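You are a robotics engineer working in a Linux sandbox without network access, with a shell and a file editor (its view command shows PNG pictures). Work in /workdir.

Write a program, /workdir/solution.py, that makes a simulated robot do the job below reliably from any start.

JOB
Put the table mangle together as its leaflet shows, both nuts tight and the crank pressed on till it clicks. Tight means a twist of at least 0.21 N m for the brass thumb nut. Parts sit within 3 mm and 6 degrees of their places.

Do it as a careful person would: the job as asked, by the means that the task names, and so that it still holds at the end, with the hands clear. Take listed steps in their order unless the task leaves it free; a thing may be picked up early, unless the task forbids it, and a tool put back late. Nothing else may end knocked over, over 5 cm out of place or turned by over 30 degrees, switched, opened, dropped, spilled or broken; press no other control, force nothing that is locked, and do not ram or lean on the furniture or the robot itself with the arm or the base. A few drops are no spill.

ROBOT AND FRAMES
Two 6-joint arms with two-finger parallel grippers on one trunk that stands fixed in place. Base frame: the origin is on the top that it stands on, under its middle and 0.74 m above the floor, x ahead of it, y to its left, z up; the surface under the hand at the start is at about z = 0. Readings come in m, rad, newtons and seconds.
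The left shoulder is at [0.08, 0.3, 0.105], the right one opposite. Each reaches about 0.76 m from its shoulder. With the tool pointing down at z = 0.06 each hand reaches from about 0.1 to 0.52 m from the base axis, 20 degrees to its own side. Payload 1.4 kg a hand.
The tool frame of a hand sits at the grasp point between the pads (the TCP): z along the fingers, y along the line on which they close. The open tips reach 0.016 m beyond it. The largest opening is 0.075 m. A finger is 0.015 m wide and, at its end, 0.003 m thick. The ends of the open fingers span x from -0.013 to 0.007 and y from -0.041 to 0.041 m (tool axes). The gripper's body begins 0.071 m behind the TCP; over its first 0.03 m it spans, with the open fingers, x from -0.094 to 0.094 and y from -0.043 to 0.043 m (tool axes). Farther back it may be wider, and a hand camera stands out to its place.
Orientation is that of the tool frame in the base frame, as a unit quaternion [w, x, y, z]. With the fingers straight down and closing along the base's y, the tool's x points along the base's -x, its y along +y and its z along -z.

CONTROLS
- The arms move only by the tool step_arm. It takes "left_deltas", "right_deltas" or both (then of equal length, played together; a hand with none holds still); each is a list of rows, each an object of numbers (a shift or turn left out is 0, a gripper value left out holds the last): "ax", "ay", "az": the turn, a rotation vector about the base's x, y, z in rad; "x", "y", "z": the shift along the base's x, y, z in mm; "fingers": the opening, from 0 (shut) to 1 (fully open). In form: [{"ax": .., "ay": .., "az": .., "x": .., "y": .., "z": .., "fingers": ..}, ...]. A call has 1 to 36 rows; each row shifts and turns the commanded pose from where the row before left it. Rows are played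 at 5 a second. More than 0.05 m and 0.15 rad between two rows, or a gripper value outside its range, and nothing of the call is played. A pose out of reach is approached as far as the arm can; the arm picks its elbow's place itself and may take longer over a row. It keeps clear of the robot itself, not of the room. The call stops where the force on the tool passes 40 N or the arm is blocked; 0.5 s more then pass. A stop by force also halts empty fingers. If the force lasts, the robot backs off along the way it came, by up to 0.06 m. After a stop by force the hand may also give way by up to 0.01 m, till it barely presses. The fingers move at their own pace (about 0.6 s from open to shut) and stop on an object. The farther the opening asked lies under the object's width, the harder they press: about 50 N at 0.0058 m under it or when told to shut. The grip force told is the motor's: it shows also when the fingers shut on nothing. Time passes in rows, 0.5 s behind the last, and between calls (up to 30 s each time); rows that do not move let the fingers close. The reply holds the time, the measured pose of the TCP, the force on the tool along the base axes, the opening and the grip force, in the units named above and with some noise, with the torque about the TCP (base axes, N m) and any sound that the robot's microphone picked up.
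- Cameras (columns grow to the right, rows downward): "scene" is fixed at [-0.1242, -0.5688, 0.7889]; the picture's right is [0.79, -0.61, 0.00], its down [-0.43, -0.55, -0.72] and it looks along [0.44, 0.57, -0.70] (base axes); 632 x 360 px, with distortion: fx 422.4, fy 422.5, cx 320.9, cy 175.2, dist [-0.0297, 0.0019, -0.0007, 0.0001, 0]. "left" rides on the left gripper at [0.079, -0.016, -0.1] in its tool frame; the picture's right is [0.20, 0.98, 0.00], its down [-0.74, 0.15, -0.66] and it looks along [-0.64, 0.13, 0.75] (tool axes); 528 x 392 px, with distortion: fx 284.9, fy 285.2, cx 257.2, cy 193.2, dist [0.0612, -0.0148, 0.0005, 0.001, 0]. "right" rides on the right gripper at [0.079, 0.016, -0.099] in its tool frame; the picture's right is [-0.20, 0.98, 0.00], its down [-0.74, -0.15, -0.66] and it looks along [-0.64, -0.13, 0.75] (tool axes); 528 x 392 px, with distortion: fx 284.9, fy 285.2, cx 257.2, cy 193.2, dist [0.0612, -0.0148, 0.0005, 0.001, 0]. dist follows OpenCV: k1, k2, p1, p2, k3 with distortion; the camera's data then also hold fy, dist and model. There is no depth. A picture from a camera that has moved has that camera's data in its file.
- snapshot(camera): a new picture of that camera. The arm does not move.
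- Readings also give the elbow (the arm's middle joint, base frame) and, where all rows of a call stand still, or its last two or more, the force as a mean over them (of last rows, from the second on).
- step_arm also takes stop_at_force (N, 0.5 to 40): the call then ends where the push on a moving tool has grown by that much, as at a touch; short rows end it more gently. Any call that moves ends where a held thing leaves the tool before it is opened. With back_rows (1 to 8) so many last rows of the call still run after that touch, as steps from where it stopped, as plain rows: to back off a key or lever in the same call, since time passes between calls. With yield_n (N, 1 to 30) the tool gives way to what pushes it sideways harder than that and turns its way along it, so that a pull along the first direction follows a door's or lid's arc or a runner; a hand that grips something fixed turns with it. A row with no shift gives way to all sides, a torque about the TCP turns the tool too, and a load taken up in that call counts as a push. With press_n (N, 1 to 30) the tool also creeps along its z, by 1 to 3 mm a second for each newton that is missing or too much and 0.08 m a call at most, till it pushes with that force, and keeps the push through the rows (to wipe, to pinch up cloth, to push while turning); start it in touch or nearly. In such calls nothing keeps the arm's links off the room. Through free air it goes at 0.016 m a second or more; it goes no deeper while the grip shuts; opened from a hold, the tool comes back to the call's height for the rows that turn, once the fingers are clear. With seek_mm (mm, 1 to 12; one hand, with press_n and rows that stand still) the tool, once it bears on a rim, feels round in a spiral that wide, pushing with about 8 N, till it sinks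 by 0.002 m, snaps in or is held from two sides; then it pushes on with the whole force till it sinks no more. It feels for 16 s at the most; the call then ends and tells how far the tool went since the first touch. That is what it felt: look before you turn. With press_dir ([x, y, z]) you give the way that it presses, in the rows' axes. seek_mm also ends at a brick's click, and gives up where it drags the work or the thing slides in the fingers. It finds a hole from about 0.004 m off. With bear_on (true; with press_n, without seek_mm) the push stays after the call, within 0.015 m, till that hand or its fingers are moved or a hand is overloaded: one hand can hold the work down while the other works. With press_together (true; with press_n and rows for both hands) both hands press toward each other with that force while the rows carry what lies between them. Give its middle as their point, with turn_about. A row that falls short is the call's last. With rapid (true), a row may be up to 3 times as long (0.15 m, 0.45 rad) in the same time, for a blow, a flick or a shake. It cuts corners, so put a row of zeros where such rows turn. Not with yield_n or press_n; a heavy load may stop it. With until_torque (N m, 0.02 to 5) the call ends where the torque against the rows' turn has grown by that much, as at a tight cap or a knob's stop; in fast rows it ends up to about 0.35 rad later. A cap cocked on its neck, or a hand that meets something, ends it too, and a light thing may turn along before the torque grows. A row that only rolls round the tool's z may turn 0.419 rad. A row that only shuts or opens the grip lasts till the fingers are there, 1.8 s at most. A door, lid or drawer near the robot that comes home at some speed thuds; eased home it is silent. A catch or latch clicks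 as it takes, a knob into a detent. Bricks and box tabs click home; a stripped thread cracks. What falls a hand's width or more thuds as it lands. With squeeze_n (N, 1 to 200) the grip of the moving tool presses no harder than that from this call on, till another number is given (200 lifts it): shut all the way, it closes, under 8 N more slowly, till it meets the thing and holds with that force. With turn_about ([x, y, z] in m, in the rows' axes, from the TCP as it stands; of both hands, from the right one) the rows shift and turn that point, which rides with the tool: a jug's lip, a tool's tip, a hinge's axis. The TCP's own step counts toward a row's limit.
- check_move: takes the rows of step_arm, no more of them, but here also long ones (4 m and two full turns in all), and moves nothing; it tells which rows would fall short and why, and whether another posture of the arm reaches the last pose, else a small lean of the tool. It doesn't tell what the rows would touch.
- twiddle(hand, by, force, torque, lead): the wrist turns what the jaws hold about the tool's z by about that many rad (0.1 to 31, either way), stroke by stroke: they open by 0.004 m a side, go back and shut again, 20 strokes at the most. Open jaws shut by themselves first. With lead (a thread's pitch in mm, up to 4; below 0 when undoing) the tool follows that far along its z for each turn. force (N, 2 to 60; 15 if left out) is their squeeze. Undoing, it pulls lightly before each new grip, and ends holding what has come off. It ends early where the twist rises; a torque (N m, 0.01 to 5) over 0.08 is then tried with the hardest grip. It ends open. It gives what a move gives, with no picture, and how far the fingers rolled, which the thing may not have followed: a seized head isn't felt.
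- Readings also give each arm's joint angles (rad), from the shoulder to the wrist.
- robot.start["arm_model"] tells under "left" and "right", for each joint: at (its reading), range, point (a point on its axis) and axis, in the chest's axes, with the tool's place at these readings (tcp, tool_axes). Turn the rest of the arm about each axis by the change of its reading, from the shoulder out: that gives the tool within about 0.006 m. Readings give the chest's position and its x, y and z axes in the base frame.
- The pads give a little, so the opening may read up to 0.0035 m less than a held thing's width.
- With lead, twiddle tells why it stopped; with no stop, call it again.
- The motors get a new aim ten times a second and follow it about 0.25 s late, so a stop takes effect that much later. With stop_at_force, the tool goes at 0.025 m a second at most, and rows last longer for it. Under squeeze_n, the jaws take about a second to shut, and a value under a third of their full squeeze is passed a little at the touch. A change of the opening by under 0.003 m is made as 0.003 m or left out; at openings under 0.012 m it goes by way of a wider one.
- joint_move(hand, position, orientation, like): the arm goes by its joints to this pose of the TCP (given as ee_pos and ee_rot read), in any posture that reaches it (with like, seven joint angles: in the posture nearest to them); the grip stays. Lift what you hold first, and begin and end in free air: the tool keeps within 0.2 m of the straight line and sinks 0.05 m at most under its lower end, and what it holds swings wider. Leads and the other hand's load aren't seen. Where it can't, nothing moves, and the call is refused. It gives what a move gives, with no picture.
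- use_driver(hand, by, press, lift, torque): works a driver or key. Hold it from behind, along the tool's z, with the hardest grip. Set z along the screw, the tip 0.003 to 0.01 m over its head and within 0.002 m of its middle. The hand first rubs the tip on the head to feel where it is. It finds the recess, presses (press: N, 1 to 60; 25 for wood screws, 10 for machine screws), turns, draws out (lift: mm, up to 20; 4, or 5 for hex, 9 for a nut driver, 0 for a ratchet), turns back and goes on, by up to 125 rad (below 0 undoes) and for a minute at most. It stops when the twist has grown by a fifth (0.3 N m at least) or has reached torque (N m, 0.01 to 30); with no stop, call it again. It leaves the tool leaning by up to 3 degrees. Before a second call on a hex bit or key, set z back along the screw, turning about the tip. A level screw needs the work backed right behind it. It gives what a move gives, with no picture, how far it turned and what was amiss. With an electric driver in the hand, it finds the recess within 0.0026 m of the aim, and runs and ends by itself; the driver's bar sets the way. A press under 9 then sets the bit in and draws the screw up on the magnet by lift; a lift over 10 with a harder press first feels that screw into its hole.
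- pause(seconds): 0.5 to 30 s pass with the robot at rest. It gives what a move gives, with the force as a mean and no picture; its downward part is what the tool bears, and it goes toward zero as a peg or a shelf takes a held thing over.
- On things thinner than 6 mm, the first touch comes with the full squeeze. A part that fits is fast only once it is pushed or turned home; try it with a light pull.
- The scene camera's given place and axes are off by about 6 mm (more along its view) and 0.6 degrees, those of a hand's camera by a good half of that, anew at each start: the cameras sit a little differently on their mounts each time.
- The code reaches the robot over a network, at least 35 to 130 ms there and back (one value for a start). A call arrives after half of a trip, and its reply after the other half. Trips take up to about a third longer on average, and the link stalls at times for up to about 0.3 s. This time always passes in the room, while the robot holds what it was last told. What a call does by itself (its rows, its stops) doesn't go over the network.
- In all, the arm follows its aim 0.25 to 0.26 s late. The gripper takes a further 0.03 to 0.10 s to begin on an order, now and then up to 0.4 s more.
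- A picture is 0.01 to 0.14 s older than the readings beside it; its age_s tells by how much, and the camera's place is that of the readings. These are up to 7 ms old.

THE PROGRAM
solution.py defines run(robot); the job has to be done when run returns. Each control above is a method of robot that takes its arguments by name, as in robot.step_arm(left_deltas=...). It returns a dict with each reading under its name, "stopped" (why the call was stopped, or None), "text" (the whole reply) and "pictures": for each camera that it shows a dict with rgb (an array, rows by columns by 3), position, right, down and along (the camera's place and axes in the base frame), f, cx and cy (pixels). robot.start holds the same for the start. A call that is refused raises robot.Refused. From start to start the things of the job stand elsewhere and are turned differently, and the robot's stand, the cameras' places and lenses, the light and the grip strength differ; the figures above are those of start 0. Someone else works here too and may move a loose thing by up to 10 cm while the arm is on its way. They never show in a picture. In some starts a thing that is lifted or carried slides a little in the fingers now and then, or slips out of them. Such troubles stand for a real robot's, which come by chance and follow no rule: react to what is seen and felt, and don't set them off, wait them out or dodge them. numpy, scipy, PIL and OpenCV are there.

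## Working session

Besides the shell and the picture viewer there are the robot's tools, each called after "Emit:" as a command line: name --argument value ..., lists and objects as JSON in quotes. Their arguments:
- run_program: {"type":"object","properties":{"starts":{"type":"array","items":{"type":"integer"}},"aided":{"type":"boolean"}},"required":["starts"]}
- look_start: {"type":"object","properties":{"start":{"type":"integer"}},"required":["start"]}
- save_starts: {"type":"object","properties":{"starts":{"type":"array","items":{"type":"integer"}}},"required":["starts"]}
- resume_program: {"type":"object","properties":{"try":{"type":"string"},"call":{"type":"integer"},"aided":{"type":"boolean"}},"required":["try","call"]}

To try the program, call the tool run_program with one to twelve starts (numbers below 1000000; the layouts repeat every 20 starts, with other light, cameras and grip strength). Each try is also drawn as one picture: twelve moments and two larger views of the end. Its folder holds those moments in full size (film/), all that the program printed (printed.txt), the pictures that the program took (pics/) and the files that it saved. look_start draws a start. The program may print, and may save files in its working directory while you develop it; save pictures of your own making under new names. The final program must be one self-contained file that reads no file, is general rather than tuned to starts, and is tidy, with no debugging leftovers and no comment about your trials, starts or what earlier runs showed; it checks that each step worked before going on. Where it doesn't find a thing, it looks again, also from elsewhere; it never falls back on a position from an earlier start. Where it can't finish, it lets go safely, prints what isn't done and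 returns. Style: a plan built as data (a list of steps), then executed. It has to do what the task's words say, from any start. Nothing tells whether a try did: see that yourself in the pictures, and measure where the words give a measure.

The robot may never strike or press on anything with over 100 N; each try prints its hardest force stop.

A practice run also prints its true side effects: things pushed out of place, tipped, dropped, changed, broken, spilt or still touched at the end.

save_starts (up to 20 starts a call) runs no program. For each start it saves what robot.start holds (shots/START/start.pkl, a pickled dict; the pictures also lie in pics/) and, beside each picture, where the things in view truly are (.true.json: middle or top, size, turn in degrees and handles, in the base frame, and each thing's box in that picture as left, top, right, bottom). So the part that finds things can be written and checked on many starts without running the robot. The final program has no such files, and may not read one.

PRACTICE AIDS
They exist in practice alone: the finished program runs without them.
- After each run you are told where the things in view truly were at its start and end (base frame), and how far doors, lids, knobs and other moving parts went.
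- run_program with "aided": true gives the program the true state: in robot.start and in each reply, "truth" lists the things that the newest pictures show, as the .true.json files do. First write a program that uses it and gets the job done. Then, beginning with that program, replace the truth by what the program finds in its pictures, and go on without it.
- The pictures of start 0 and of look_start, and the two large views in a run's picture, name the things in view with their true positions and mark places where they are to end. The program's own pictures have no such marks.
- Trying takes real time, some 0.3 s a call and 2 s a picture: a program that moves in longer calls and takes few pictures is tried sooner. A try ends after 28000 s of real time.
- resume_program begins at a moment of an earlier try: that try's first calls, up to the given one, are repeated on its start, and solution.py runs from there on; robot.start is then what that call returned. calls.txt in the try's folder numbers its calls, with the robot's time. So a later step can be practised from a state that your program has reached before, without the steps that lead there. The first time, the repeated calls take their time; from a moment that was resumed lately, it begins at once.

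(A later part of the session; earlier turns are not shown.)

```bash
cd /workdir; cat src/30_vision.py src/35_table.py src/40_arm.py
```

```text
# ----------------------------------------------------------------------------
# Pictures, and fitting solids to the edges in them
# ----------------------------------------------------------------------------

# hue from, hue to (degrees), saturation from, saturation to
COLOURS = {
    "green": (88, 175, 0.09, 2.0),
    "blue": (203, 235, 0.42, 2.0),
    "wood": (20, 58, 0.14, 0.78),
    "bronze": (6, 100, 0.20, 2.0),
    "handle": (6, 40, 0.28, 2.0),
    "brass": (28, 105, 0.28, 2.0),
    "red": (-18, 11, 0.45, 2.0),
    "white": (-180, 180, -1.0, 0.30),
    "steel": (-180, 180, -1.0, 0.45),
    "grey": (-180, 180, -1.0, 0.16),
}
NEUTRAL = ("white", "steel", "grey")
GRIPPER_TINT = np.array([1.03, 1.0, 0.97], np.float32)
PROFILE_STEP = 0.5

Edges = namedtuple("Edges", "points owners pixels normals inner outer")


def sample(image, pixels):
    pixels = pixels.astype(np.float32)
    return cv2.remap(image, pixels[..., 0], pixels[..., 1], cv2.INTER_LINEAR,
                     borderMode=cv2.BORDER_REPLICATE)


class Shot:
    """A picture freed of distortion and colour cast, and its camera's pose as read."""

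    def __init__(self, picture, on_hand=True):
        self.focal = np.array([picture["f"], picture.get("fy", picture["f"])])
        self.centre = np.array([picture["cx"], picture["cy"]])
        matrix = np.array([[self.focal[0], 0, self.centre[0]], [0, self.focal[1], self.centre[1]], [0, 0, 1]])
        rgb = np.asarray(picture["rgb"], np.float32)
        self.size = np.array(rgb.shape[1::-1])
        maps = cv2.initUndistortRectifyMap(matrix, np.array(picture.get("dist", np.zeros(5)), float), None,
                                           matrix, rgb.shape[1::-1], cv2.CV_32FC1)
        covered = (maps[0] >= 0) & (maps[0] <= self.size[0] - 1) & (maps[1] >= 0) & (maps[1] <= self.size[1] - 1)
        self.margin = cv2.distanceTransform(np.pad(covered, 1).astype(np.uint8), cv2.DIST_L2, 3)[1:-1, 1:-1]
        if on_hand:
            body = rgb[-22:, 200:-200].reshape(-1, 3).mean(0)
            rgb = rgb * np.clip(body.mean() * GRIPPER_TINT / body, 0.85, 1.18)
        self.rgb = np.clip(cv2.remap(rgb, *maps, cv2.INTER_CUBIC, borderMode=cv2.BORDER_REPLICATE), 0, 290)
        smooth = cv2.GaussianBlur(self.rgb, (0, 0), 0.6)
        red, green, blue = smooth[..., 0], smooth[..., 1], smooth[..., 2]
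        self.tone = np.dstack([(red + 2 * green + blue) / 4, 0.7 * (red - green), 0.35 * (red + green) - 0.7 * blue])
        self.hsv = cv2.cvtColor(cv2.GaussianBlur(self.rgb, (0, 0), 0.9) + 3, cv2.COLOR_RGB2HSV)
        self.masks = {}
        self.read = np.eye(4)
        axes = np.array([picture["right"], picture["down"], picture["along"]]).T
        self.read[:3, :3] = Rotation.from_matrix(axes).as_matrix()
        self.read[:3, 3] = 1000 * np.asarray(picture["position"])

    def mask(self, colour):
        """How well each pixel goes with a colour, from 0 to 1."""
        if colour not in self.masks:
            low, high, pale, deep = COLOURS[colour]
            hue, saturation = self.hsv[..., 0], self.hsv[..., 1]
            off = np.abs((hue - (low + high) / 2 + 180) % 360 - 180) - (high - low) / 2
            fits = np.clip(0.5 + np.minimum(saturation - pale, deep - saturation) / 0.1, 0, 1)
            self.masks[colour] = fits if colour in NEUTRAL else fits * np.clip(0.5 - off / 8, 0, 1)
        return self.masks[colour]

    def project(self, points):
        return points[..., :2] / np.maximum(points[..., 2:], 1.0) * self.focal + self.centre

    def rays(self, pixels):
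        flat = (np.asarray(pixels, float) - self.centre) / self.focal
        return unit(np.concatenate([flat, np.ones(flat.shape[:-1] + (1,))], -1))

    def shows(self, points, border=4):
        pixels = np.clip(self.project(points), 0, self.size - 1).astype(int)
        return (points[..., 2] > 25) & (self.margin[pixels[..., 1], pixels[..., 0]] > border)


def cast_all(placed, rays):
    """Depth and colour of the first solid along rays from the camera."""
    depth, colour = np.full(len(rays), np.inf), np.full(len(rays), "", "U8")
    for solid, pose in placed:
        found, which = solid.cast(inverse(pose)[:3, 3], rays @ pose[:3, :3])
        nearer = found < depth
        depth[nearer], colour[nearer] = found[nearer], solid.colours[which[nearer]]
    return depth, colour


def visible_edges(shot, solid, pose, others=(), most=700, guard=2.5):
    """The edges of a solid that show, with the colours to be expected on their two sides."""
    points, tangents, owners = solid.edges(inverse(pose)[:3, 3])
    seen = apply(pose, points)
    pixels = shot.project(seen)
    along = shot.project(seen + 0.1 * tangents @ pose[:3, :3].T) - pixels
    distance = np.linalg.norm(seen, axis=1)
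    foreshortening = np.linalg.norm(along, axis=1) * distance / (0.1 * shot.focal[0])
    rows = np.flatnonzero(shot.shows(seen) & (foreshortening > 0.25))
    rows = rows[cast_all([(solid, pose)], unit(seen[rows]))[0] > distance[rows] - 0.4]
    normals = unit(along[rows][:, ::-1] * (1, -1))

    def beside(gap):
        return shot.rays(np.vstack([pixels[rows] - gap * normals, pixels[rows] + gap * normals]))

    if len(others) and len(rows):
        free = (cast_all(others, beside(guard))[0].reshape(2, -1) > distance[rows] - 1.0).all(0)
        rows, normals = rows[free], normals[free]
    if len(rows) > most:
        pick = np.random.default_rng(0).permutation(len(rows))[:most]
        rows, normals = rows[pick], normals[pick]
    inner, outer = cast_all([(solid, pose), *others], beside(1.8))[1].reshape(2, -1)
    real = (inner != outer) | ~solid.blended[owners[rows]]
    rows = rows[real]
    return Edges(points[rows], owners[rows], pixels[rows], normals[real], inner[real], outer[real])


def edge_profiles(shot, edges, reach):
    """Along each edge's normal: how strong a step there is, and how well its colours suit."""
    offsets = np.arange(-reach - 2, reach + 2.01, PROFILE_STEP)
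    line = edges.pixels[:, None] + offsets[:, None] * edges.normals[:, None]
    tangent = edges.normals[:, None, ::-1] * (1, -1)
    tone = sum(sample(shot.tone, line + side * tangent) for side in (-1.0, 0.0, 1.0)) / 3
    step = tone[:, 5:-3] - tone[:, 3:-5]
    strength = np.linalg.norm(step, axis=2)
    level = tone[:, 4:-4, 0]
    suits = np.ones_like(strength)
    for colour in set(edges.inner) | set(edges.outer):
        for own, other, sign in ((edges.inner, edges.outer, 1), (edges.outer, edges.inner, -1)):
            rows = np.flatnonzero(own == colour)
            if not len(rows) or colour == "":
                continue
            if colour == "hole":
                suits[rows] *= np.where(sign * step[rows, :, 0] > 0, 1.0, 0.2)
                continue
            member = sample(shot.mask(colour), line[rows])
            here, there = (member[:, :-8], member[:, 8:])[::sign]
            suits[rows] *= 0.12 + 0.88 * here
            differs = (other[rows] != colour) & (other[rows] != "hole")
            if colour not in NEUTRAL:
                suits[rows[differs]] *= 1 - np.where(other[rows[differs], None] == "", 0.7, 0.3) * there[differs]
    salient = strength ** 2 / (strength ** 2 + (2.5 + 0.022 * level) ** 2)
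    peaks = np.zeros_like(suits)
    middle, before, after = strength[:, 1:-1], strength[:, :-2], strength[:, 2:]
    dominant = np.sqrt(strength / (cv2.dilate(strength, np.ones((1, 15), np.uint8)) + 1e-6))
    peaks[:, 1:-1] = ((middle >= before) & (middle > after)) * (salient * suits * dominant)[:, 1:-1]
    places = np.tile(offsets[4:-4], (len(peaks), 1))
    places[:, 1:-1] += PROFILE_STEP * np.clip(0.5 * (after - before) / np.maximum(2 * middle - before - after, 1e-6), -1, 1)
    return places, peaks


def pick_peaks(places, peaks, expected, spread):
    """For each edge the place and the worth of the best step near where it is expected."""
    worth = peaks * np.exp(-0.5 * ((places - expected[:, None]) / spread) ** 2)
    rows, best = np.arange(len(peaks)), worth.argmax(1)
    return places[rows, best], peaks[rows, best] * (worth[rows, best] > 0.02)


Fit = namedtuple("Fit", "values information support count")


def fit_edges(shot, placing, covariance, others=(), start=None, rounds=4, most=700):
    """Find the values for which placing(values), a list of (solid, pose in the camera), suits the picture.

    The values are expected round zero with the given covariance. The result tells how much the picture
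    alone says about them, and which share of the edges in view were found where they belong.
    """
    size = len(covariance)
    prior = np.linalg.inv(covariance)
    values = np.zeros(size) if start is None else np.array(start, float)
    root = np.linalg.cholesky(covariance)
    generator = np.random.default_rng(1)
    information, support, count = np.zeros((size, size)), 0.0, 0
    for index in range(rounds):
        placed = placing(values)
        nudged = [placing(values + 1e-3 * root[:, k]) for k in range(size)]
        found, slopes = [], []
        for k, (solid, pose) in enumerate(placed):
            edges = visible_edges(shot, solid, pose, [*placed[:k], *placed[k + 1:], *others], most // len(placed))
            found.append(edges)
            slopes.append(np.stack([((shot.project(apply(near[k][1], edges.points)) - edges.pixels)
                                     * edges.normals).sum(1) / 1e-3 for near in nudged], 1))
        edges = Edges(*(np.concatenate(part) for part in zip(*found)))
        count = len(edges.points)
        if count < 8:
            return Fit(values, np.zeros((size, size)), 0.0, count)
        slope = np.vstack(slopes) @ np.linalg.inv(root)
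        scale = (1.0, 0.3)[index] if index < min(2, rounds - 2) else 0.0
        reach = int(np.clip(2.8 * scale * np.percentile(np.linalg.norm(slope @ root, axis=1), 80), 5, 60))
        places, peaks = edge_profiles(shot, edges, reach)
        change = np.zeros(size)
        if scale:
            change = search_peaks(peaks, reach, slope, scale * root, values, prior, generator)
        for spread in (2.5, 1.6, 1.1, 0.9) if index < rounds - 1 else (1.1, 0.9, 0.9):
            target, worth = pick_peaks(places, peaks, slope @ change, spread)
            weight = worth / (1 + ((target - slope @ change) / (0.55 * spread)) ** 2) ** 2
            information = slope.T @ (slope * weight[:, None]) / 0.7 ** 2
            change = np.linalg.solve(information + prior, slope.T @ (weight * target) / 0.7 ** 2 - prior @ values)
        support = float((worth * (np.abs(target - slope @ change) < 1.1)).mean())
        values = values + change
    return Fit(values, information, support, count)


def search_peaks(peaks, reach, slope, root, values, prior, generator):
    """Random search for the change of the values that lays most edges on steps."""
    rows = generator.permutation(len(peaks))[:260]
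    peaks, slope = peaks[rows].astype(np.float32), slope[rows]
    changes = generator.normal(size=(1500, len(values))) @ root.T
    changes[0] = 0
    blur = max(1.2, reach / 9)
    for _ in range(7):
        half = int(2.5 * blur / PROFILE_STEP)
        bell = np.exp(-0.5 * (np.arange(-half, half + 1) * PROFILE_STEP / blur) ** 2).astype(np.float32)
        field = np.exp(cv2.dilate(np.log(peaks + 1e-3), np.ones((1, 3), np.uint8)))
        field = np.minimum(cv2.filter2D(field, -1, bell[None] / 3, borderType=cv2.BORDER_CONSTANT), 1.0)
        field[:, [0, -1]] = field.mean() / 2
        columns = np.clip((changes @ slope.T + reach) / PROFILE_STEP + 0.5, 0, field.shape[1] - 1).astype(int)
        total = values + changes
        score = field[np.arange(len(rows)), columns].mean(1) - 0.004 * ((total @ prior) * total).sum(1)
        best = changes[np.argsort(-score)[:25]]
        root = root * 0.62
        changes = np.repeat(best, 30, 0) + generator.normal(size=(750, len(values))) @ root.T * 0.6
        changes[:25] = best
        blur = max(0.9, blur * 0.7)
    return best[0]


# ----------------------------------------------------------------------------
# The table top as a map
# ----------------------------------------------------------------------------

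CELL = 10.0


class Ground:
    """Which cells of the table show its bare top in a picture of the whole scene."""

    xs, ys = np.arange(20, 621, CELL), np.arange(-640, 801, CELL)
    cells = np.stack(np.meshgrid(xs, ys, [0.0], indexing="ij"), -1)[:, :, 0]

    def __init__(self, shot):
        seen = apply(inverse(shot.read), self.cells)
        shown = shot.shows(seen)
        colours = np.log(sample(cv2.GaussianBlur(shot.rgb, (0, 0), 0.8), shot.project(seen)) + 8)
        level = colours.mean(-1)
        features = np.dstack([(colours - level[..., None]) / 0.06, level / 0.4])
        some = features[shown][::7]
        usual = some[(cdist(some, some) < 0.7).sum(1).argmax()]
        self.bare = shown & (np.linalg.norm(features - usual, axis=2) < 1.3)
        self.room = CELL * cv2.distanceTransform(np.pad(self.bare, 1).astype(np.uint8), cv2.DIST_L2, 5)[1:-1, 1:-1]

    def flat_at(self, points):
        rows, columns = (np.clip(np.round((points[..., k] - line[0]) / CELL).astype(int), 0, len(line) - 1)
                         for k, line in enumerate((self.xs, self.ys)))
        return self.room[rows, columns] > 20

    def spots(self):
        """Points well inside the bare parts, some way apart."""
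        order = np.argsort(-np.minimum(self.room, 60), axis=None, kind="stable")[:(self.room > 38).sum()]
        spots = [np.full(3, np.inf)]
        for point in self.cells.reshape(-1, 3)[order]:
            if 110 < point[0] < 540 and cdist([point], spots).min() > 55:
                spots.append(point)
        return np.array(spots)[1:]


# ----------------------------------------------------------------------------
# The arm: kinematics and shape. Joints: base, shoulder, elbow, pitch, yaw, roll.
# ----------------------------------------------------------------------------

SIDE = {"left": 1, "right": -1}
UPPER, FORE, BEND = 264.0, math.hypot(245, 60), math.atan2(60, 245)
LINKS = np.array([(0, 0, 0), (20, 0, 105), (0, 0, UPPER), (-60, 0, 245), (0, 0, 74), (0, 0, 0), (44, 0, 166.4)])
AXES = (2, 1, 1, 1, 0, 2)
LOWEST = np.array([-2.58, -1.535, 0.035, -1.535, -1.535, -2.059])
HIGHEST = np.array([2.58, 2.059, 3.054, 1.535, 1.535, 2.059])
FULL_GAP, TIP = 75.0, 15.0


def arm_base(hand):
    return shift(60, 300 * SIDE[hand], 0)


def camera_mount(hand):
    mount = shift(79.2, -16 * SIDE[hand], -99.6)
    mount[:3, :3] = Rotation.from_euler("xyz", [-41.107, 0, 90 - 11.7 * SIDE[hand]], degrees=True).as_matrix()
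    return mount


def link_poses(base, joints):
    """The poses of the six links and of the tool, for one set of joint angles or a stack of them."""
    joints = np.asarray(joints, float)
    cos, sin = np.cos(joints), np.sin(joints)
    pose, poses = base, []
    for k, axis in enumerate(AXES):
        i, j = (axis + 1) % 3, (axis + 2) % 3
        step = np.tile(shift(*LINKS[k]), joints.shape[:-1] + (1, 1))
        step[..., i, i] = step[..., j, j] = cos[..., k]
        step[..., j, i], step[..., i, j] = sin[..., k], -sin[..., k]
        pose = pose @ step
        poses.append(pose)
    return poses + [pose @ shift(*LINKS[6])]


def solve_joints(base, tool):
    """Joint angles for a tool pose or a stack of them; nan where the arm is too short."""
    tool = inverse(base) @ tool
    wrist = tool[..., :3, 3] - tool[..., :3, :3] @ LINKS[6]
    swing = np.arctan2(wrist[..., 1], wrist[..., 0])
    cos, sin = np.cos(swing)[..., None], np.sin(swing)[..., None]
    out, side = cos * tool[..., 0, :] + sin * tool[..., 1, :], cos * tool[..., 1, :] - sin * tool[..., 0, :]
    pitch = np.arctan2(out[..., 2], tool[..., 2, 2]) % (2 * math.pi)
    far = np.hypot(wrist[..., 0], wrist[..., 1]) - LINKS[1, 0] - LINKS[4, 2] * np.sin(pitch)
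    high = wrist[..., 2] - LINKS[1, 2] - LINKS[4, 2] * np.cos(pitch)
    cosine = (far ** 2 + high ** 2 - UPPER ** 2 - FORE ** 2) / (2 * UPPER * FORE)
    elbow = np.arccos(np.where(np.abs(cosine) < 1, cosine, np.nan))
    shoulder = np.arctan2(far, high) - np.arctan2(FORE * np.sin(elbow), UPPER + FORE * np.cos(elbow))
    return np.stack([swing, shoulder, elbow + BEND, pitch - shoulder - elbow - BEND,
                     -np.arcsin(np.clip(side[..., 2], -1, 1)), np.arctan2(side[..., 0], side[..., 1])], -1)


def joint_room(joints):
    """How far the joints are from their limits, the stretched arm and the wrist's dead point."""
    room = np.minimum(joints - LOWEST, HIGHEST - joints).min(-1)
    room = np.minimum(room, np.minimum(joints[..., 2] - BEND - 0.3, 1.4 - np.abs(joints[..., 4])))
    return np.nan_to_num(room, nan=-9.0)


def finger_pieces(side, gap):
    def section(z, near, outer):
        part = (9.8 - z) / 66.8
        return [(x, y, z) for x in (near, -6 - 62 * part) for y in (-0.8 + 3.9 * part, outer)]

    tip = [(x, y, z) for x, z in ((7.9, 13.2), (-6, 9.8)) for y in (-0.8, 2.4)]
    knee, root = section(-13, 7.7, 7.2), section(-55.1, 7.9, 24.5)
    foot = [(x, y, -64) for x in (7.9, -68) for y in (4.1, 24.5)]
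    return [Hull((np.array(corners) + gap / 2 * Y) * (1, side, 1), "grey") for corners in (tip + knee, knee + root + foot)]


@lru_cache(maxsize=None)
def fingers_solid(gap):
    return Solid(finger_pieces(1, gap) + finger_pieces(-1, gap), 2.5)


OWN_PALM = Solid([box((-94, 12), (-75, 75), (-110, -62), "grey")], 50)
WRIST = Solid([box((-96, 12), (-45, 45), (-95, -62), "grey"), Rod((-44, 0, -95), (-44, 0, -200), 36, "grey"),
               Rod((-15, 0, -114), (100, 0, -108), 22, "grey")], 50)


def finger_balls():
    """Balls (x, y, z, radius) that fill the finger whose pad lies at y = 0."""
    balls = []
    for z, far, radius in ((13, -8, 2), (9.5, -11, 2), (5.5, -14, 2.3), (1, -17, 2.7), (-5, -22, 3.2), (-12, -28, 3.8),
                           (-21, -36, 5.5), (-32, -50, 8), (-45, -76, 10.5), (-59, -98, 13.5)):
        balls += [(x, radius, z, radius) for x in spread(far + radius, 8 - radius, 1.7 * radius)]
    return np.array(balls)


def ball_row(start, end, radius):
    count = int(np.linalg.norm(np.subtract(end, start)) / radius) + 2
    return [(*point, radius) for point in np.linspace(start, end, count)]


FINGER_BALLS = finger_balls()
LINK_BALLS = {
    1: np.array(ball_row((0, 0, 110), (0, 0, 215), 36) + [(0, 0, UPPER, 48)]),
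    2: np.array(ball_row((-60, 0, 40), (-60, 0, 245), 33) + [(-55, 0, 30, 44)]),
    3: np.array(ball_row((0, 0, 0), (-45, 0, 40), 36) + [(-66, 0, 74, 42)]),
    5: np.array(ball_row((0, 0, 0), (0, 0, 60), 36)),
}
BASE_BALLS = np.array(ball_row((0, 0, 20), (0, 0, 70), 44) + [(20, y, 105, 38) for y in (-14, 14)])


@lru_cache(maxsize=None)
def hand_balls(hand, gap):
    palm = [(x, y, -80, 13) for x in spread(-83, -1, 21) for y in spread(-31, 31, 23)]
    camera = camera_mount(hand)
    bracket = ball_row((-15, 0, -116), camera[:3, 3] - 14 * camera[:3, 2], 11) + [(*apply(camera, -12 * Z), 19)]
    fingers = [(FINGER_BALLS + (0, gap / 2, 0, 0)) * (1, s, 1, 1) for s in BOTH]
    return np.vstack([*fingers, palm, bracket])
```

```bash
cd /workdir; cat src/50_belief.py src/60_planning.py
```

```text
# ----------------------------------------------------------------------------
# What is believed: one Kalman filter over the arms' errors and the things' poses
# ----------------------------------------------------------------------------

def sigmas(millimetres, degrees):
    return np.r_[np.ones(3) * millimetres, np.ones(3) * degrees * DEG]


class Body:
    """Something with a pose on a parent: the table (None), an arm or another body."""

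    def __init__(self, name, solid, local, parent=None):
        self.name, self.solid, self.local, self.parent = name, solid, local, parent
        self.slots = None

    def placed(self, change=None):
        pose = self.local if change is None else self.local @ motion(change[self.slots])
        return pose if self.parent is None else self.parent.placed(change) @ pose

    def correct(self, change):
        self.local = self.local @ motion(change)


def lineage(body):
    return [] if body is None else [body] + lineage(body.parent)


def relative(a, b, change=None):
    return b.placed(change) if a is None else inverse(a.placed(change)) @ b.placed(change)


class Belief:
    def __init__(self):
        self.bodies, self.covariance = [], np.zeros((0, 0))

    def add(self, body, sigma):
        known = len(self.covariance)
        body.slots = np.arange(known, known + len(sigma))
        self.bodies.append(body)
        self.covariance = np.pad(self.covariance, (0, len(sigma)))
        self.loosen(body.slots, sigma)
        return body

    def loosen(self, slots, sigma, keep=1.0):
        """Keep a share of the present errors and add new ones."""
        self.covariance[slots] *= keep
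        self.covariance[:, slots] *= keep
        self.covariance[slots, slots] += np.square(sigma)

    def assume(self, body, parent, local, sigma):
        body.parent, body.local = parent, local
        self.loosen(body.slots, sigma, keep=0.0)

    def slope(self, a, b):
        """How the pose of b, seen from a, changes with each error."""
        size = len(self.covariance)
        slope, back = np.zeros((6, size)), inverse(relative(a, b))
        for body in set(lineage(a)) ^ set(lineage(b)):
            for slot in body.slots:
                step = back @ relative(a, b, 1e-6 * (np.arange(size) == slot))
                slope[:, slot] = 1e6 * np.r_[step[:3, 3], step[2, 1], step[0, 2], step[1, 0]]
        return slope

    def doubt(self, a, b):
        slope = self.slope(a, b)
        return slope @ self.covariance @ slope.T

    def hand_over(self, body, parent):
        """From now on the body rides on another parent."""
        carry = np.eye(len(self.covariance))
        carry[body.slots] = self.slope(parent, body)
        self.covariance = carry @ self.covariance @ carry.T
        body.local, body.parent = relative(parent, body), parent

    def learn(self, slope, information, evidence):
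        """Take in a measurement of slope @ errors, given in information form."""
        cross = self.covariance @ slope.T
        gain = cross @ np.linalg.inv(np.eye(len(slope)) + information @ slope @ cross)
        change = gain @ evidence
        self.covariance = self.covariance - gain @ information @ cross.T
        self.covariance = (self.covariance + self.covariance.T) / 2
        for body in self.bodies:
            body.correct(change[body.slots])


# ----------------------------------------------------------------------------
# Driving an arm whose joints are springs with friction
# ----------------------------------------------------------------------------

OFFSET_SIGMA = np.array([0.8, 0.9, 0.8, 2.8, 1.5, 3.5]) * DEG
TOOL_SIGMA = 5.0
SLACK_SIGMA = np.array([0.07, 0.05, 0.05, 0.09, 0.12, 0.09]) * DEG
BACKLASH = np.array([0.13, 0, 0, 0, 0.02, 0.04]) * DEG
FRICTION = np.array([0.15, 0.33, 0.2, 0.27, 0.24, 0.22]) * DEG
STIFFNESS = np.array([80.0, 80, 80, 10, 10, 10]) * 1000
AIM_SIGMA = sigmas(0.5, 0.08)
LEVER = np.array([450.0, 450, 350, 250, 170, 100])


class Trouble(Exception):
    """Something did not go as planned."""


class Arm:
    """An arm, and as a body of the belief its tool frame.

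    Joint angles are the true ones; only `aim` and `link` are in the motors' terms.
    """

    def __init__(self, hand, belief, reading):
        self.name, self.belief, self.load = hand, belief, None
        self.parent = belief.add(Body("base", None, arm_base(hand)), sigmas((14, 9, 7), (0.35, 0.65, 0.5)))
        self.error = np.zeros(12)
        belief.add(self, np.r_[OFFSET_SIGMA, SLACK_SIGMA])
        self.camera = belief.add(Body("camera", None, camera_mount(hand), self), sigmas((2.5, 2.5, 3.5), 0.25))
        self.link = self.motors(reading)
        self.aim, self.push = link_poses(arm_base(hand), self.link)[-1], np.zeros(6)
        self.bias, self.band, self.weight, self.weighs_at = np.zeros(6), FRICTION.copy(), 0.0, np.zeros(3)
        self.drive_doubt = np.diag(np.square(np.r_[np.full(6, 0.2 * DEG), 0.3 * FRICTION, 0]))
        self.gap = FULL_GAP
        self.read(reading)
        belief.learn(belief.slope(None, self)[:3], np.eye(3) / TOOL_SIGMA ** 2, np.zeros(3))

    @property
    def offsets(self):
        return self.error[:6] + self.error[6:]

    @property
    def joints(self):
        return self.link + self.offsets

    @property
    def solid(self):
        return fingers_solid(round(self.gap, 1))

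    def placed(self, change=None):
        extra = 0 if change is None else change[self.slots[:6]] + change[self.slots[6:]]
        return link_poses(self.parent.placed(change), self.joints + extra)[-1]

    def correct(self, change):
        self.error = self.error + change

    def solve(self, tool):
        return solve_joints(self.parent.local, tool)

    def room(self, joints):
        return joint_room(joints - self.offsets)

    def motors(self, reading):
        w, x, y, z = reading[self.name + "_ee_rot"]
        pose = shift(*1000 * np.array(reading[self.name + "_ee_pos"]))
        pose[:3, :3] = Rotation.from_quat([x, y, z, w]).as_matrix()
        return solve_joints(arm_base(self.name), pose)

    def read(self, reading):
        self.follow(self.motors(reading))
        self.gap = 1000 * reading[self.name + "_finger_gap"]
        self.force = np.array(reading[self.name + "_ft_force"])
        self.torque = np.array(reading[self.name + "_wrist_torque"])

    def follow(self, motors):
        self.motor_joints = motors
        self.link = np.clip(self.link, motors - BACKLASH, motors + BACKLASH)

    def lead(self, joints, force, point):
        """How far the joints' aims must lead for the tool to exert a force at one of its points."""
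        poses = link_poses(self.parent.local, joints)
        levers = apply(poses[-1], point) - np.array([pose[:3, 3] for pose in poses[:6]])
        return (np.cross(levers, force) * [pose[:3, axis] for pose, axis in zip(poses, AXES)]).sum(1) / STIFFNESS

    def bear(self, weight, point):
        self.weight, self.weighs_at = weight, point
        self.drive_doubt[12] = self.drive_doubt[:, 12] = 0
        self.drive_doubt[12, 12] = (0.25 * weight) ** 2

    def rows(self, path, fingers, leads):
        """The rows for a path of joint angles; each joint is led by what friction and loads hold back."""
        rows, last = [], self.joints
        for joints, lead in zip(path, np.broadcast_to(leads, path.shape)):
            moving = np.abs(joints - last) * LEVER > 0.2
            self.push = np.where(moving, np.sign(joints - last), self.push)
            last = np.where(moving, joints, last)
            lead = lead + self.bias + self.push * self.band + self.lead(joints, self.weight * Z, self.weighs_at)
            aim = link_poses(arm_base(self.name), joints - self.offsets + lead)[-1]
            step = np.round((aim - self.aim)[:3, 3], 1)
            spin = np.round(Rotation.from_matrix(aim[:3, :3] @ self.aim[:3, :3].T).as_rotvec(), 3)
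            self.aim[:3, 3] += step
            self.aim[:3, :3] = turn(spin)[:3, :3] @ self.aim[:3, :3]
            rows.append(dict(zip(("x", "y", "z", "ax", "ay", "az"), map(float, [*step, *spin]))))
            if fingers is not None:
                rows[-1]["fingers"] = float(np.clip(fingers / FULL_GAP, 0, 1))
        return rows

    def lose_aim(self):
        """The robot has cut a move short, so that its aim is known only from where the arm rests."""
        lead = self.bias + self.push * self.band + self.lead(self.joints, self.weight * Z, self.weighs_at)
        self.aim = link_poses(arm_base(self.name), self.motor_joints + lead)[-1]
        self.drive_doubt[:6, :6] += np.diag(FRICTION ** 2)

    def travelled(self, distance):
        """After a move the small errors are partly new."""
        keep = 0.99 * math.exp(-distance / 0.3)
        self.error[6:] *= keep
        self.belief.loosen(self.slots[6:], SLACK_SIGMA * math.sqrt(1 - keep ** 2), keep)
        drift = (0.012 + 0.08 * (1 - keep)) * DEG
        self.drive_doubt += np.diag(np.square(np.r_[np.full(6, drift), 0.015 * FRICTION, 0]))

    def learn_drive(self, moved):
        """A joint that was moved in free air rests on an edge of its friction band."""
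        base = arm_base(self.name)
        command = solve_joints(base, self.aim)
        scatter = np.array([solve_joints(base, self.aim @ motion(step)) - command for step in np.diag(AIM_SIGMA)])[:, moved]
        slope = np.c_[np.eye(6), np.diag(self.push), self.lead(self.joints, Z, self.weighs_at)][moved]
        surprise = (command - self.motor_joints)[moved] - slope @ np.r_[self.bias, self.band, self.weight]
        cross = self.drive_doubt @ slope.T
        trust = np.linalg.inv(slope @ cross + scatter.T @ scatter + (0.06 * DEG) ** 2 * np.eye(len(slope)))
        if np.isfinite(trust).all():
            gain = cross @ trust / max(1.0, math.sqrt(surprise @ trust @ surprise) / 4)
            change = gain @ surprise
            self.bias, self.weight = self.bias + change[:6], self.weight + change[12]
            self.band = np.clip(self.band + change[6:12], 0.2 * FRICTION, 3 * FRICTION)
            self.drive_doubt -= gain @ cross.T


# ----------------------------------------------------------------------------
# Free space, routes and viewpoints
# ----------------------------------------------------------------------------

POLE_RADIUS = 75.0
FAR = 40.0


def box_distance(points, middle, half):
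    out = np.abs(points - middle) - half
    return np.linalg.norm(np.maximum(out, 0), axis=-1) + np.minimum(out.max(-1), 0)


def leeway(arm, joints, gap):
    """How far the hand is from the zones round the arms' feet that the robot itself keeps it out of."""
    poses, balls = link_poses(np.eye(4), joints - arm.offsets), hand_balls(arm.name, round(gap))
    balls = balls[(balls[:, 3] > 7) | (np.arange(len(balls)) % 3 == 0)]
    centres = apply(poses[-1], balls[:, :3])
    feet = [box_distance(centres, (0, y, 0), (22, 82, 54)) for y in (0, -600 * SIDE[arm.name])]
    turret = box_distance(centres @ poses[0][:, :3, :3], (10, 0, 116), (37, 15, 28))
    return (np.min([*feet, turret], 0) - balls[:, 3] - 21).min(1)


def arm_balls(arm, joints, gap, load=None):
    """Centres (for each set of joint angles) and radii of the balls that fill an arm and its load."""
    poses = link_poses(arm.parent.local, joints)
    groups = [(poses[k], balls) for k, balls in LINK_BALLS.items()] + [(poses[-1], hand_balls(arm.name, round(gap)))]
    if load is not None:
        groups.append((poses[-1], np.c_[load, np.full(len(load), 2.0)]))
    return (np.concatenate([apply(pose, balls[:, :3]) for pose, balls in groups], -2),
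            np.concatenate([balls[:, 3] for _, balls in groups]))


class Space:
    """The free space of one arm among placed solids, zones to keep out of and the other arm."""

    def __init__(self, arm, placed, zones, other, other_postures):
        self.arm, self.zones = arm, zones
        points = [apply(pose, solid.surface) for solid, pose in placed]
        self.tree = cKDTree(np.vstack(points + [-1000 * Z]), balanced_tree=False, compact_nodes=False)
        centres, radii = arm_balls(other, np.atleast_2d(other_postures), other.gap)
        picks = (radii > 10) | (np.arange(len(radii)) % 6 == 0)
        bases = [apply(each.parent.local, BASE_BALLS[:, :3]) for each in (arm, other)]
        self.balls = np.vstack([*centres[:, picks], *bases])
        self.radii = np.r_[np.tile(radii[picks] + 20, len(centres)), BASE_BALLS[:, 3] + 5, BASE_BALLS[:, 3] + 14]

    def clearance(self, joints, gap, load=None, floor=0.0):
        """The least room round the arm for each set of joint angles, up to FAR."""
        joints = np.atleast_2d(joints)
        centres, radii = arm_balls(self.arm, joints, gap, load)
        upper = len(LINK_BALLS[1])
        room = np.minimum(centres[..., 2] - floor, np.hypot(centres[..., 0], centres[..., 1]) - POLE_RADIUS)
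        for zone in self.zones:
            room = np.minimum(room, zone.distance(centres))
        for group in (radii < 15, radii >= 15):
            near = self.tree.query(centres[:, group], distance_upper_bound=FAR + radii[group].max())[0]
            room[:, group] = np.minimum(room[:, group], near)
        room = np.minimum(np.minimum((room - radii).min(1), leeway(self.arm, joints, gap)), FAR)
        picks = np.flatnonzero((radii > 10) | (np.arange(len(radii)) % 6 == 0))
        picks = picks[picks >= upper + len(LINK_BALLS[2])]
        outer = centres[:, picks]
        between = cdist(outer.reshape(-1, 3), self.balls).reshape(*outer.shape[:2], -1) - self.radii
        own = np.linalg.norm(outer[:, :, None] - centres[:, None, :upper], axis=3) - radii[:upper] - 14
        return np.minimum(room, (np.minimum(between.min(2), own.min(2)) - radii[picks]).min(1))

    def passable(self, a, b, gap, load, margins):
        """Is the straight way between two postures clear? Near an end its own margin will do."""
        length = (np.abs(b - a) * LEVER).sum()
        parts = spread(0, 1, 12 / max(length, 1))
        needed = np.minimum(margins[1], np.minimum(margins[0] + 0.15 * length * parts,
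                                                   margins[2] + 0.15 * length * (1 - parts)))
        joints = a + np.outer(parts, b - a)
        return all((self.clearance(joints[k::5], gap, load) >= needed[k::5]).all()
                   for k in (2, 0, 4, 1, 3) if k < len(parts))

    def route(self, start, goal, gap, load=None, margin=16.0):
        """Postures to pass through on a clear way, or None."""
        first, last = np.minimum(self.clearance(np.array([start, goal]), gap, load) - 1, margin)
        if self.passable(start, goal, gap, load, (first, margin, last)):
            return [goal]
        generator = np.random.default_rng(0)
        tools = link_poses(self.arm.parent.local, np.array([start, goal]))[-1]
        for scatter in (0.1, 0.2, 0.35, 0.55):
            ends = []
            for end, tool, least in ((start, tools[0], first), (goal, tools[1], last)):
                lifts = generator.uniform(0, 0.7, (60, 1)) * (0, -0.7, 0, -0.6, 0, 0)
                ways = np.vstack([end + lifts + scatter * generator.normal(size=(60, 6)),
                                  [self.arm.solve(shift(z=up) @ tool) for up in (30, 60, 100)]])
                ways = ways[self.arm.room(ways) > 0.04]
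                ways = ways[self.clearance(ways, gap, load) > margin]
                ways = ways[np.argsort(np.abs((ways - end) * LEVER).sum(1))]
                clear = (way for way in ways[:25] if self.passable(end, way, gap, load, (least, margin, margin)))
                ends.append([end] + [way for way, _ in zip(clear, range(8))])
            pairs = sorted(((a, b) for a in ends[0] for b in ends[1]),
                           key=lambda pair: np.abs(np.diff([start, *pair, goal], axis=0) * LEVER).sum())
            for a, b in pairs:
                if self.passable(a, b, gap, load, (first if a is start else margin, margin, last if b is goal else margin)):
                    return [way for way in (a, b) if way is not start and way is not goal] + [goal]
        return None


def joint_path(arm, start, postures, pace=1.0):
    """Joint angles row by row through the postures, easing in and out."""
    points = np.array([start, *postures])
    fine = np.vstack([np.linspace(a, b, 40, endpoint=False) for a, b in zip(points, points[1:])] + [points[-1:]])
    tools = link_poses(arm.parent.local, fine)[-1]
    steps = np.array([apart(a, b) for a, b in zip(tools, tools[1:])]) / (36 * pace, 0.11 * pace)
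    effort = np.r_[0, np.cumsum(np.maximum(steps.max(1), np.abs(np.diff(fine, axis=0)).max(1) / (0.14 * pace)) + 1e-9)]
    count = int(math.ceil(effort[-1])) + 2
    speeds = np.minimum(1, np.minimum(np.arange(count) + 0.6, np.arange(count)[::-1] + 0.4) / 1.6)
    marks = np.cumsum(speeds) / speeds.sum() * effort[-1]
    return np.stack([np.interp(marks, effort, column) for column in fine.T], 1)


def viewpoints(arm, target, distances, pixel=(0.0, -0.2)):
    """Joint angles from which the camera sees a point just beyond the fingertips."""
    ray = unit([*pixel, 1.0])
    level = turn(unit(np.cross(ray, Z) + 1e-9), math.acos(ray[2]))
    rolls = np.array([turn(Z, roll) for roll in np.arange(0, 360, 15) * DEG]) @ level @ inverse(arm.camera.local)
    eyes = np.array([shift(*target) @ turn(Z, bearing) @ turn(Y, (90 + dip) * DEG) @ shift(z=-distance)
                     for bearing in np.arange(0, 360, 15) * DEG for dip in (12, 25, 40, 55, 70) for distance in distances])
    joints = arm.solve(eyes[:, None] @ rolls)
    return joints[(arm.room(joints) > 0.08) & (np.abs(joints[..., 0]) < 2.1)]


@lru_cache(maxsize=None)
def open_sight(hand):
    """On a grid of directions from the camera: which of them pass the open fingers and the palm."""
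    flat = np.stack(np.meshgrid(np.arange(-45, 46), np.arange(-33, 34), indexing="ij"), -1).reshape(-1, 2) / 50
    back = inverse(camera_mount(hand))
    depth = cast_all([(fingers_solid(FULL_GAP), back), (OWN_PALM, back)], unit(np.c_[flat, np.ones(len(flat))]))[0]
    passing = np.isinf(depth).reshape(91, 67).astype(np.uint8)
    return cv2.erode(passing, np.ones((7, 7)), borderType=cv2.BORDER_CONSTANT, borderValue=0).astype(bool)


def unhidden(hand, seen):
    """Which points, in the camera's frame, show well inside the picture and beside the fingers."""
    cells = np.clip(np.round(50 * seen[..., :2] / np.maximum(seen[..., 2:], 1)) + (45, 33), 0, (90, 66)).astype(int)
    return open_sight(hand)[cells[..., 0], cells[..., 1]] & (seen[..., 2] > 40)


def sharpness(doubt, marks, eyes, shown):
    """How well a body's marks would be known after seeing those that show from each eye, on a log scale."""
    slopes = np.array([np.c_[np.eye(3), np.cross(np.eye(3), mark).T] for mark in marks])
    squares = slopes.swapaxes(1, 2) @ slopes
    rays = marks - eyes[:, None]
    weights = shown / (0.2 + (0.005 * np.linalg.norm(rays, axis=2)) ** 2) / 2
    along = np.einsum("mna,nai->mni", unit(rays), slopes)
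    information = np.einsum("mn,nij->mij", weights, squares) - (along * weights[..., None]).swapaxes(1, 2) @ along
    left = np.linalg.inv(np.eye(6) + doubt @ information) @ doubt
    return -0.5 * np.log(np.einsum("mij,ji->m", left, squares.mean(0)))
```

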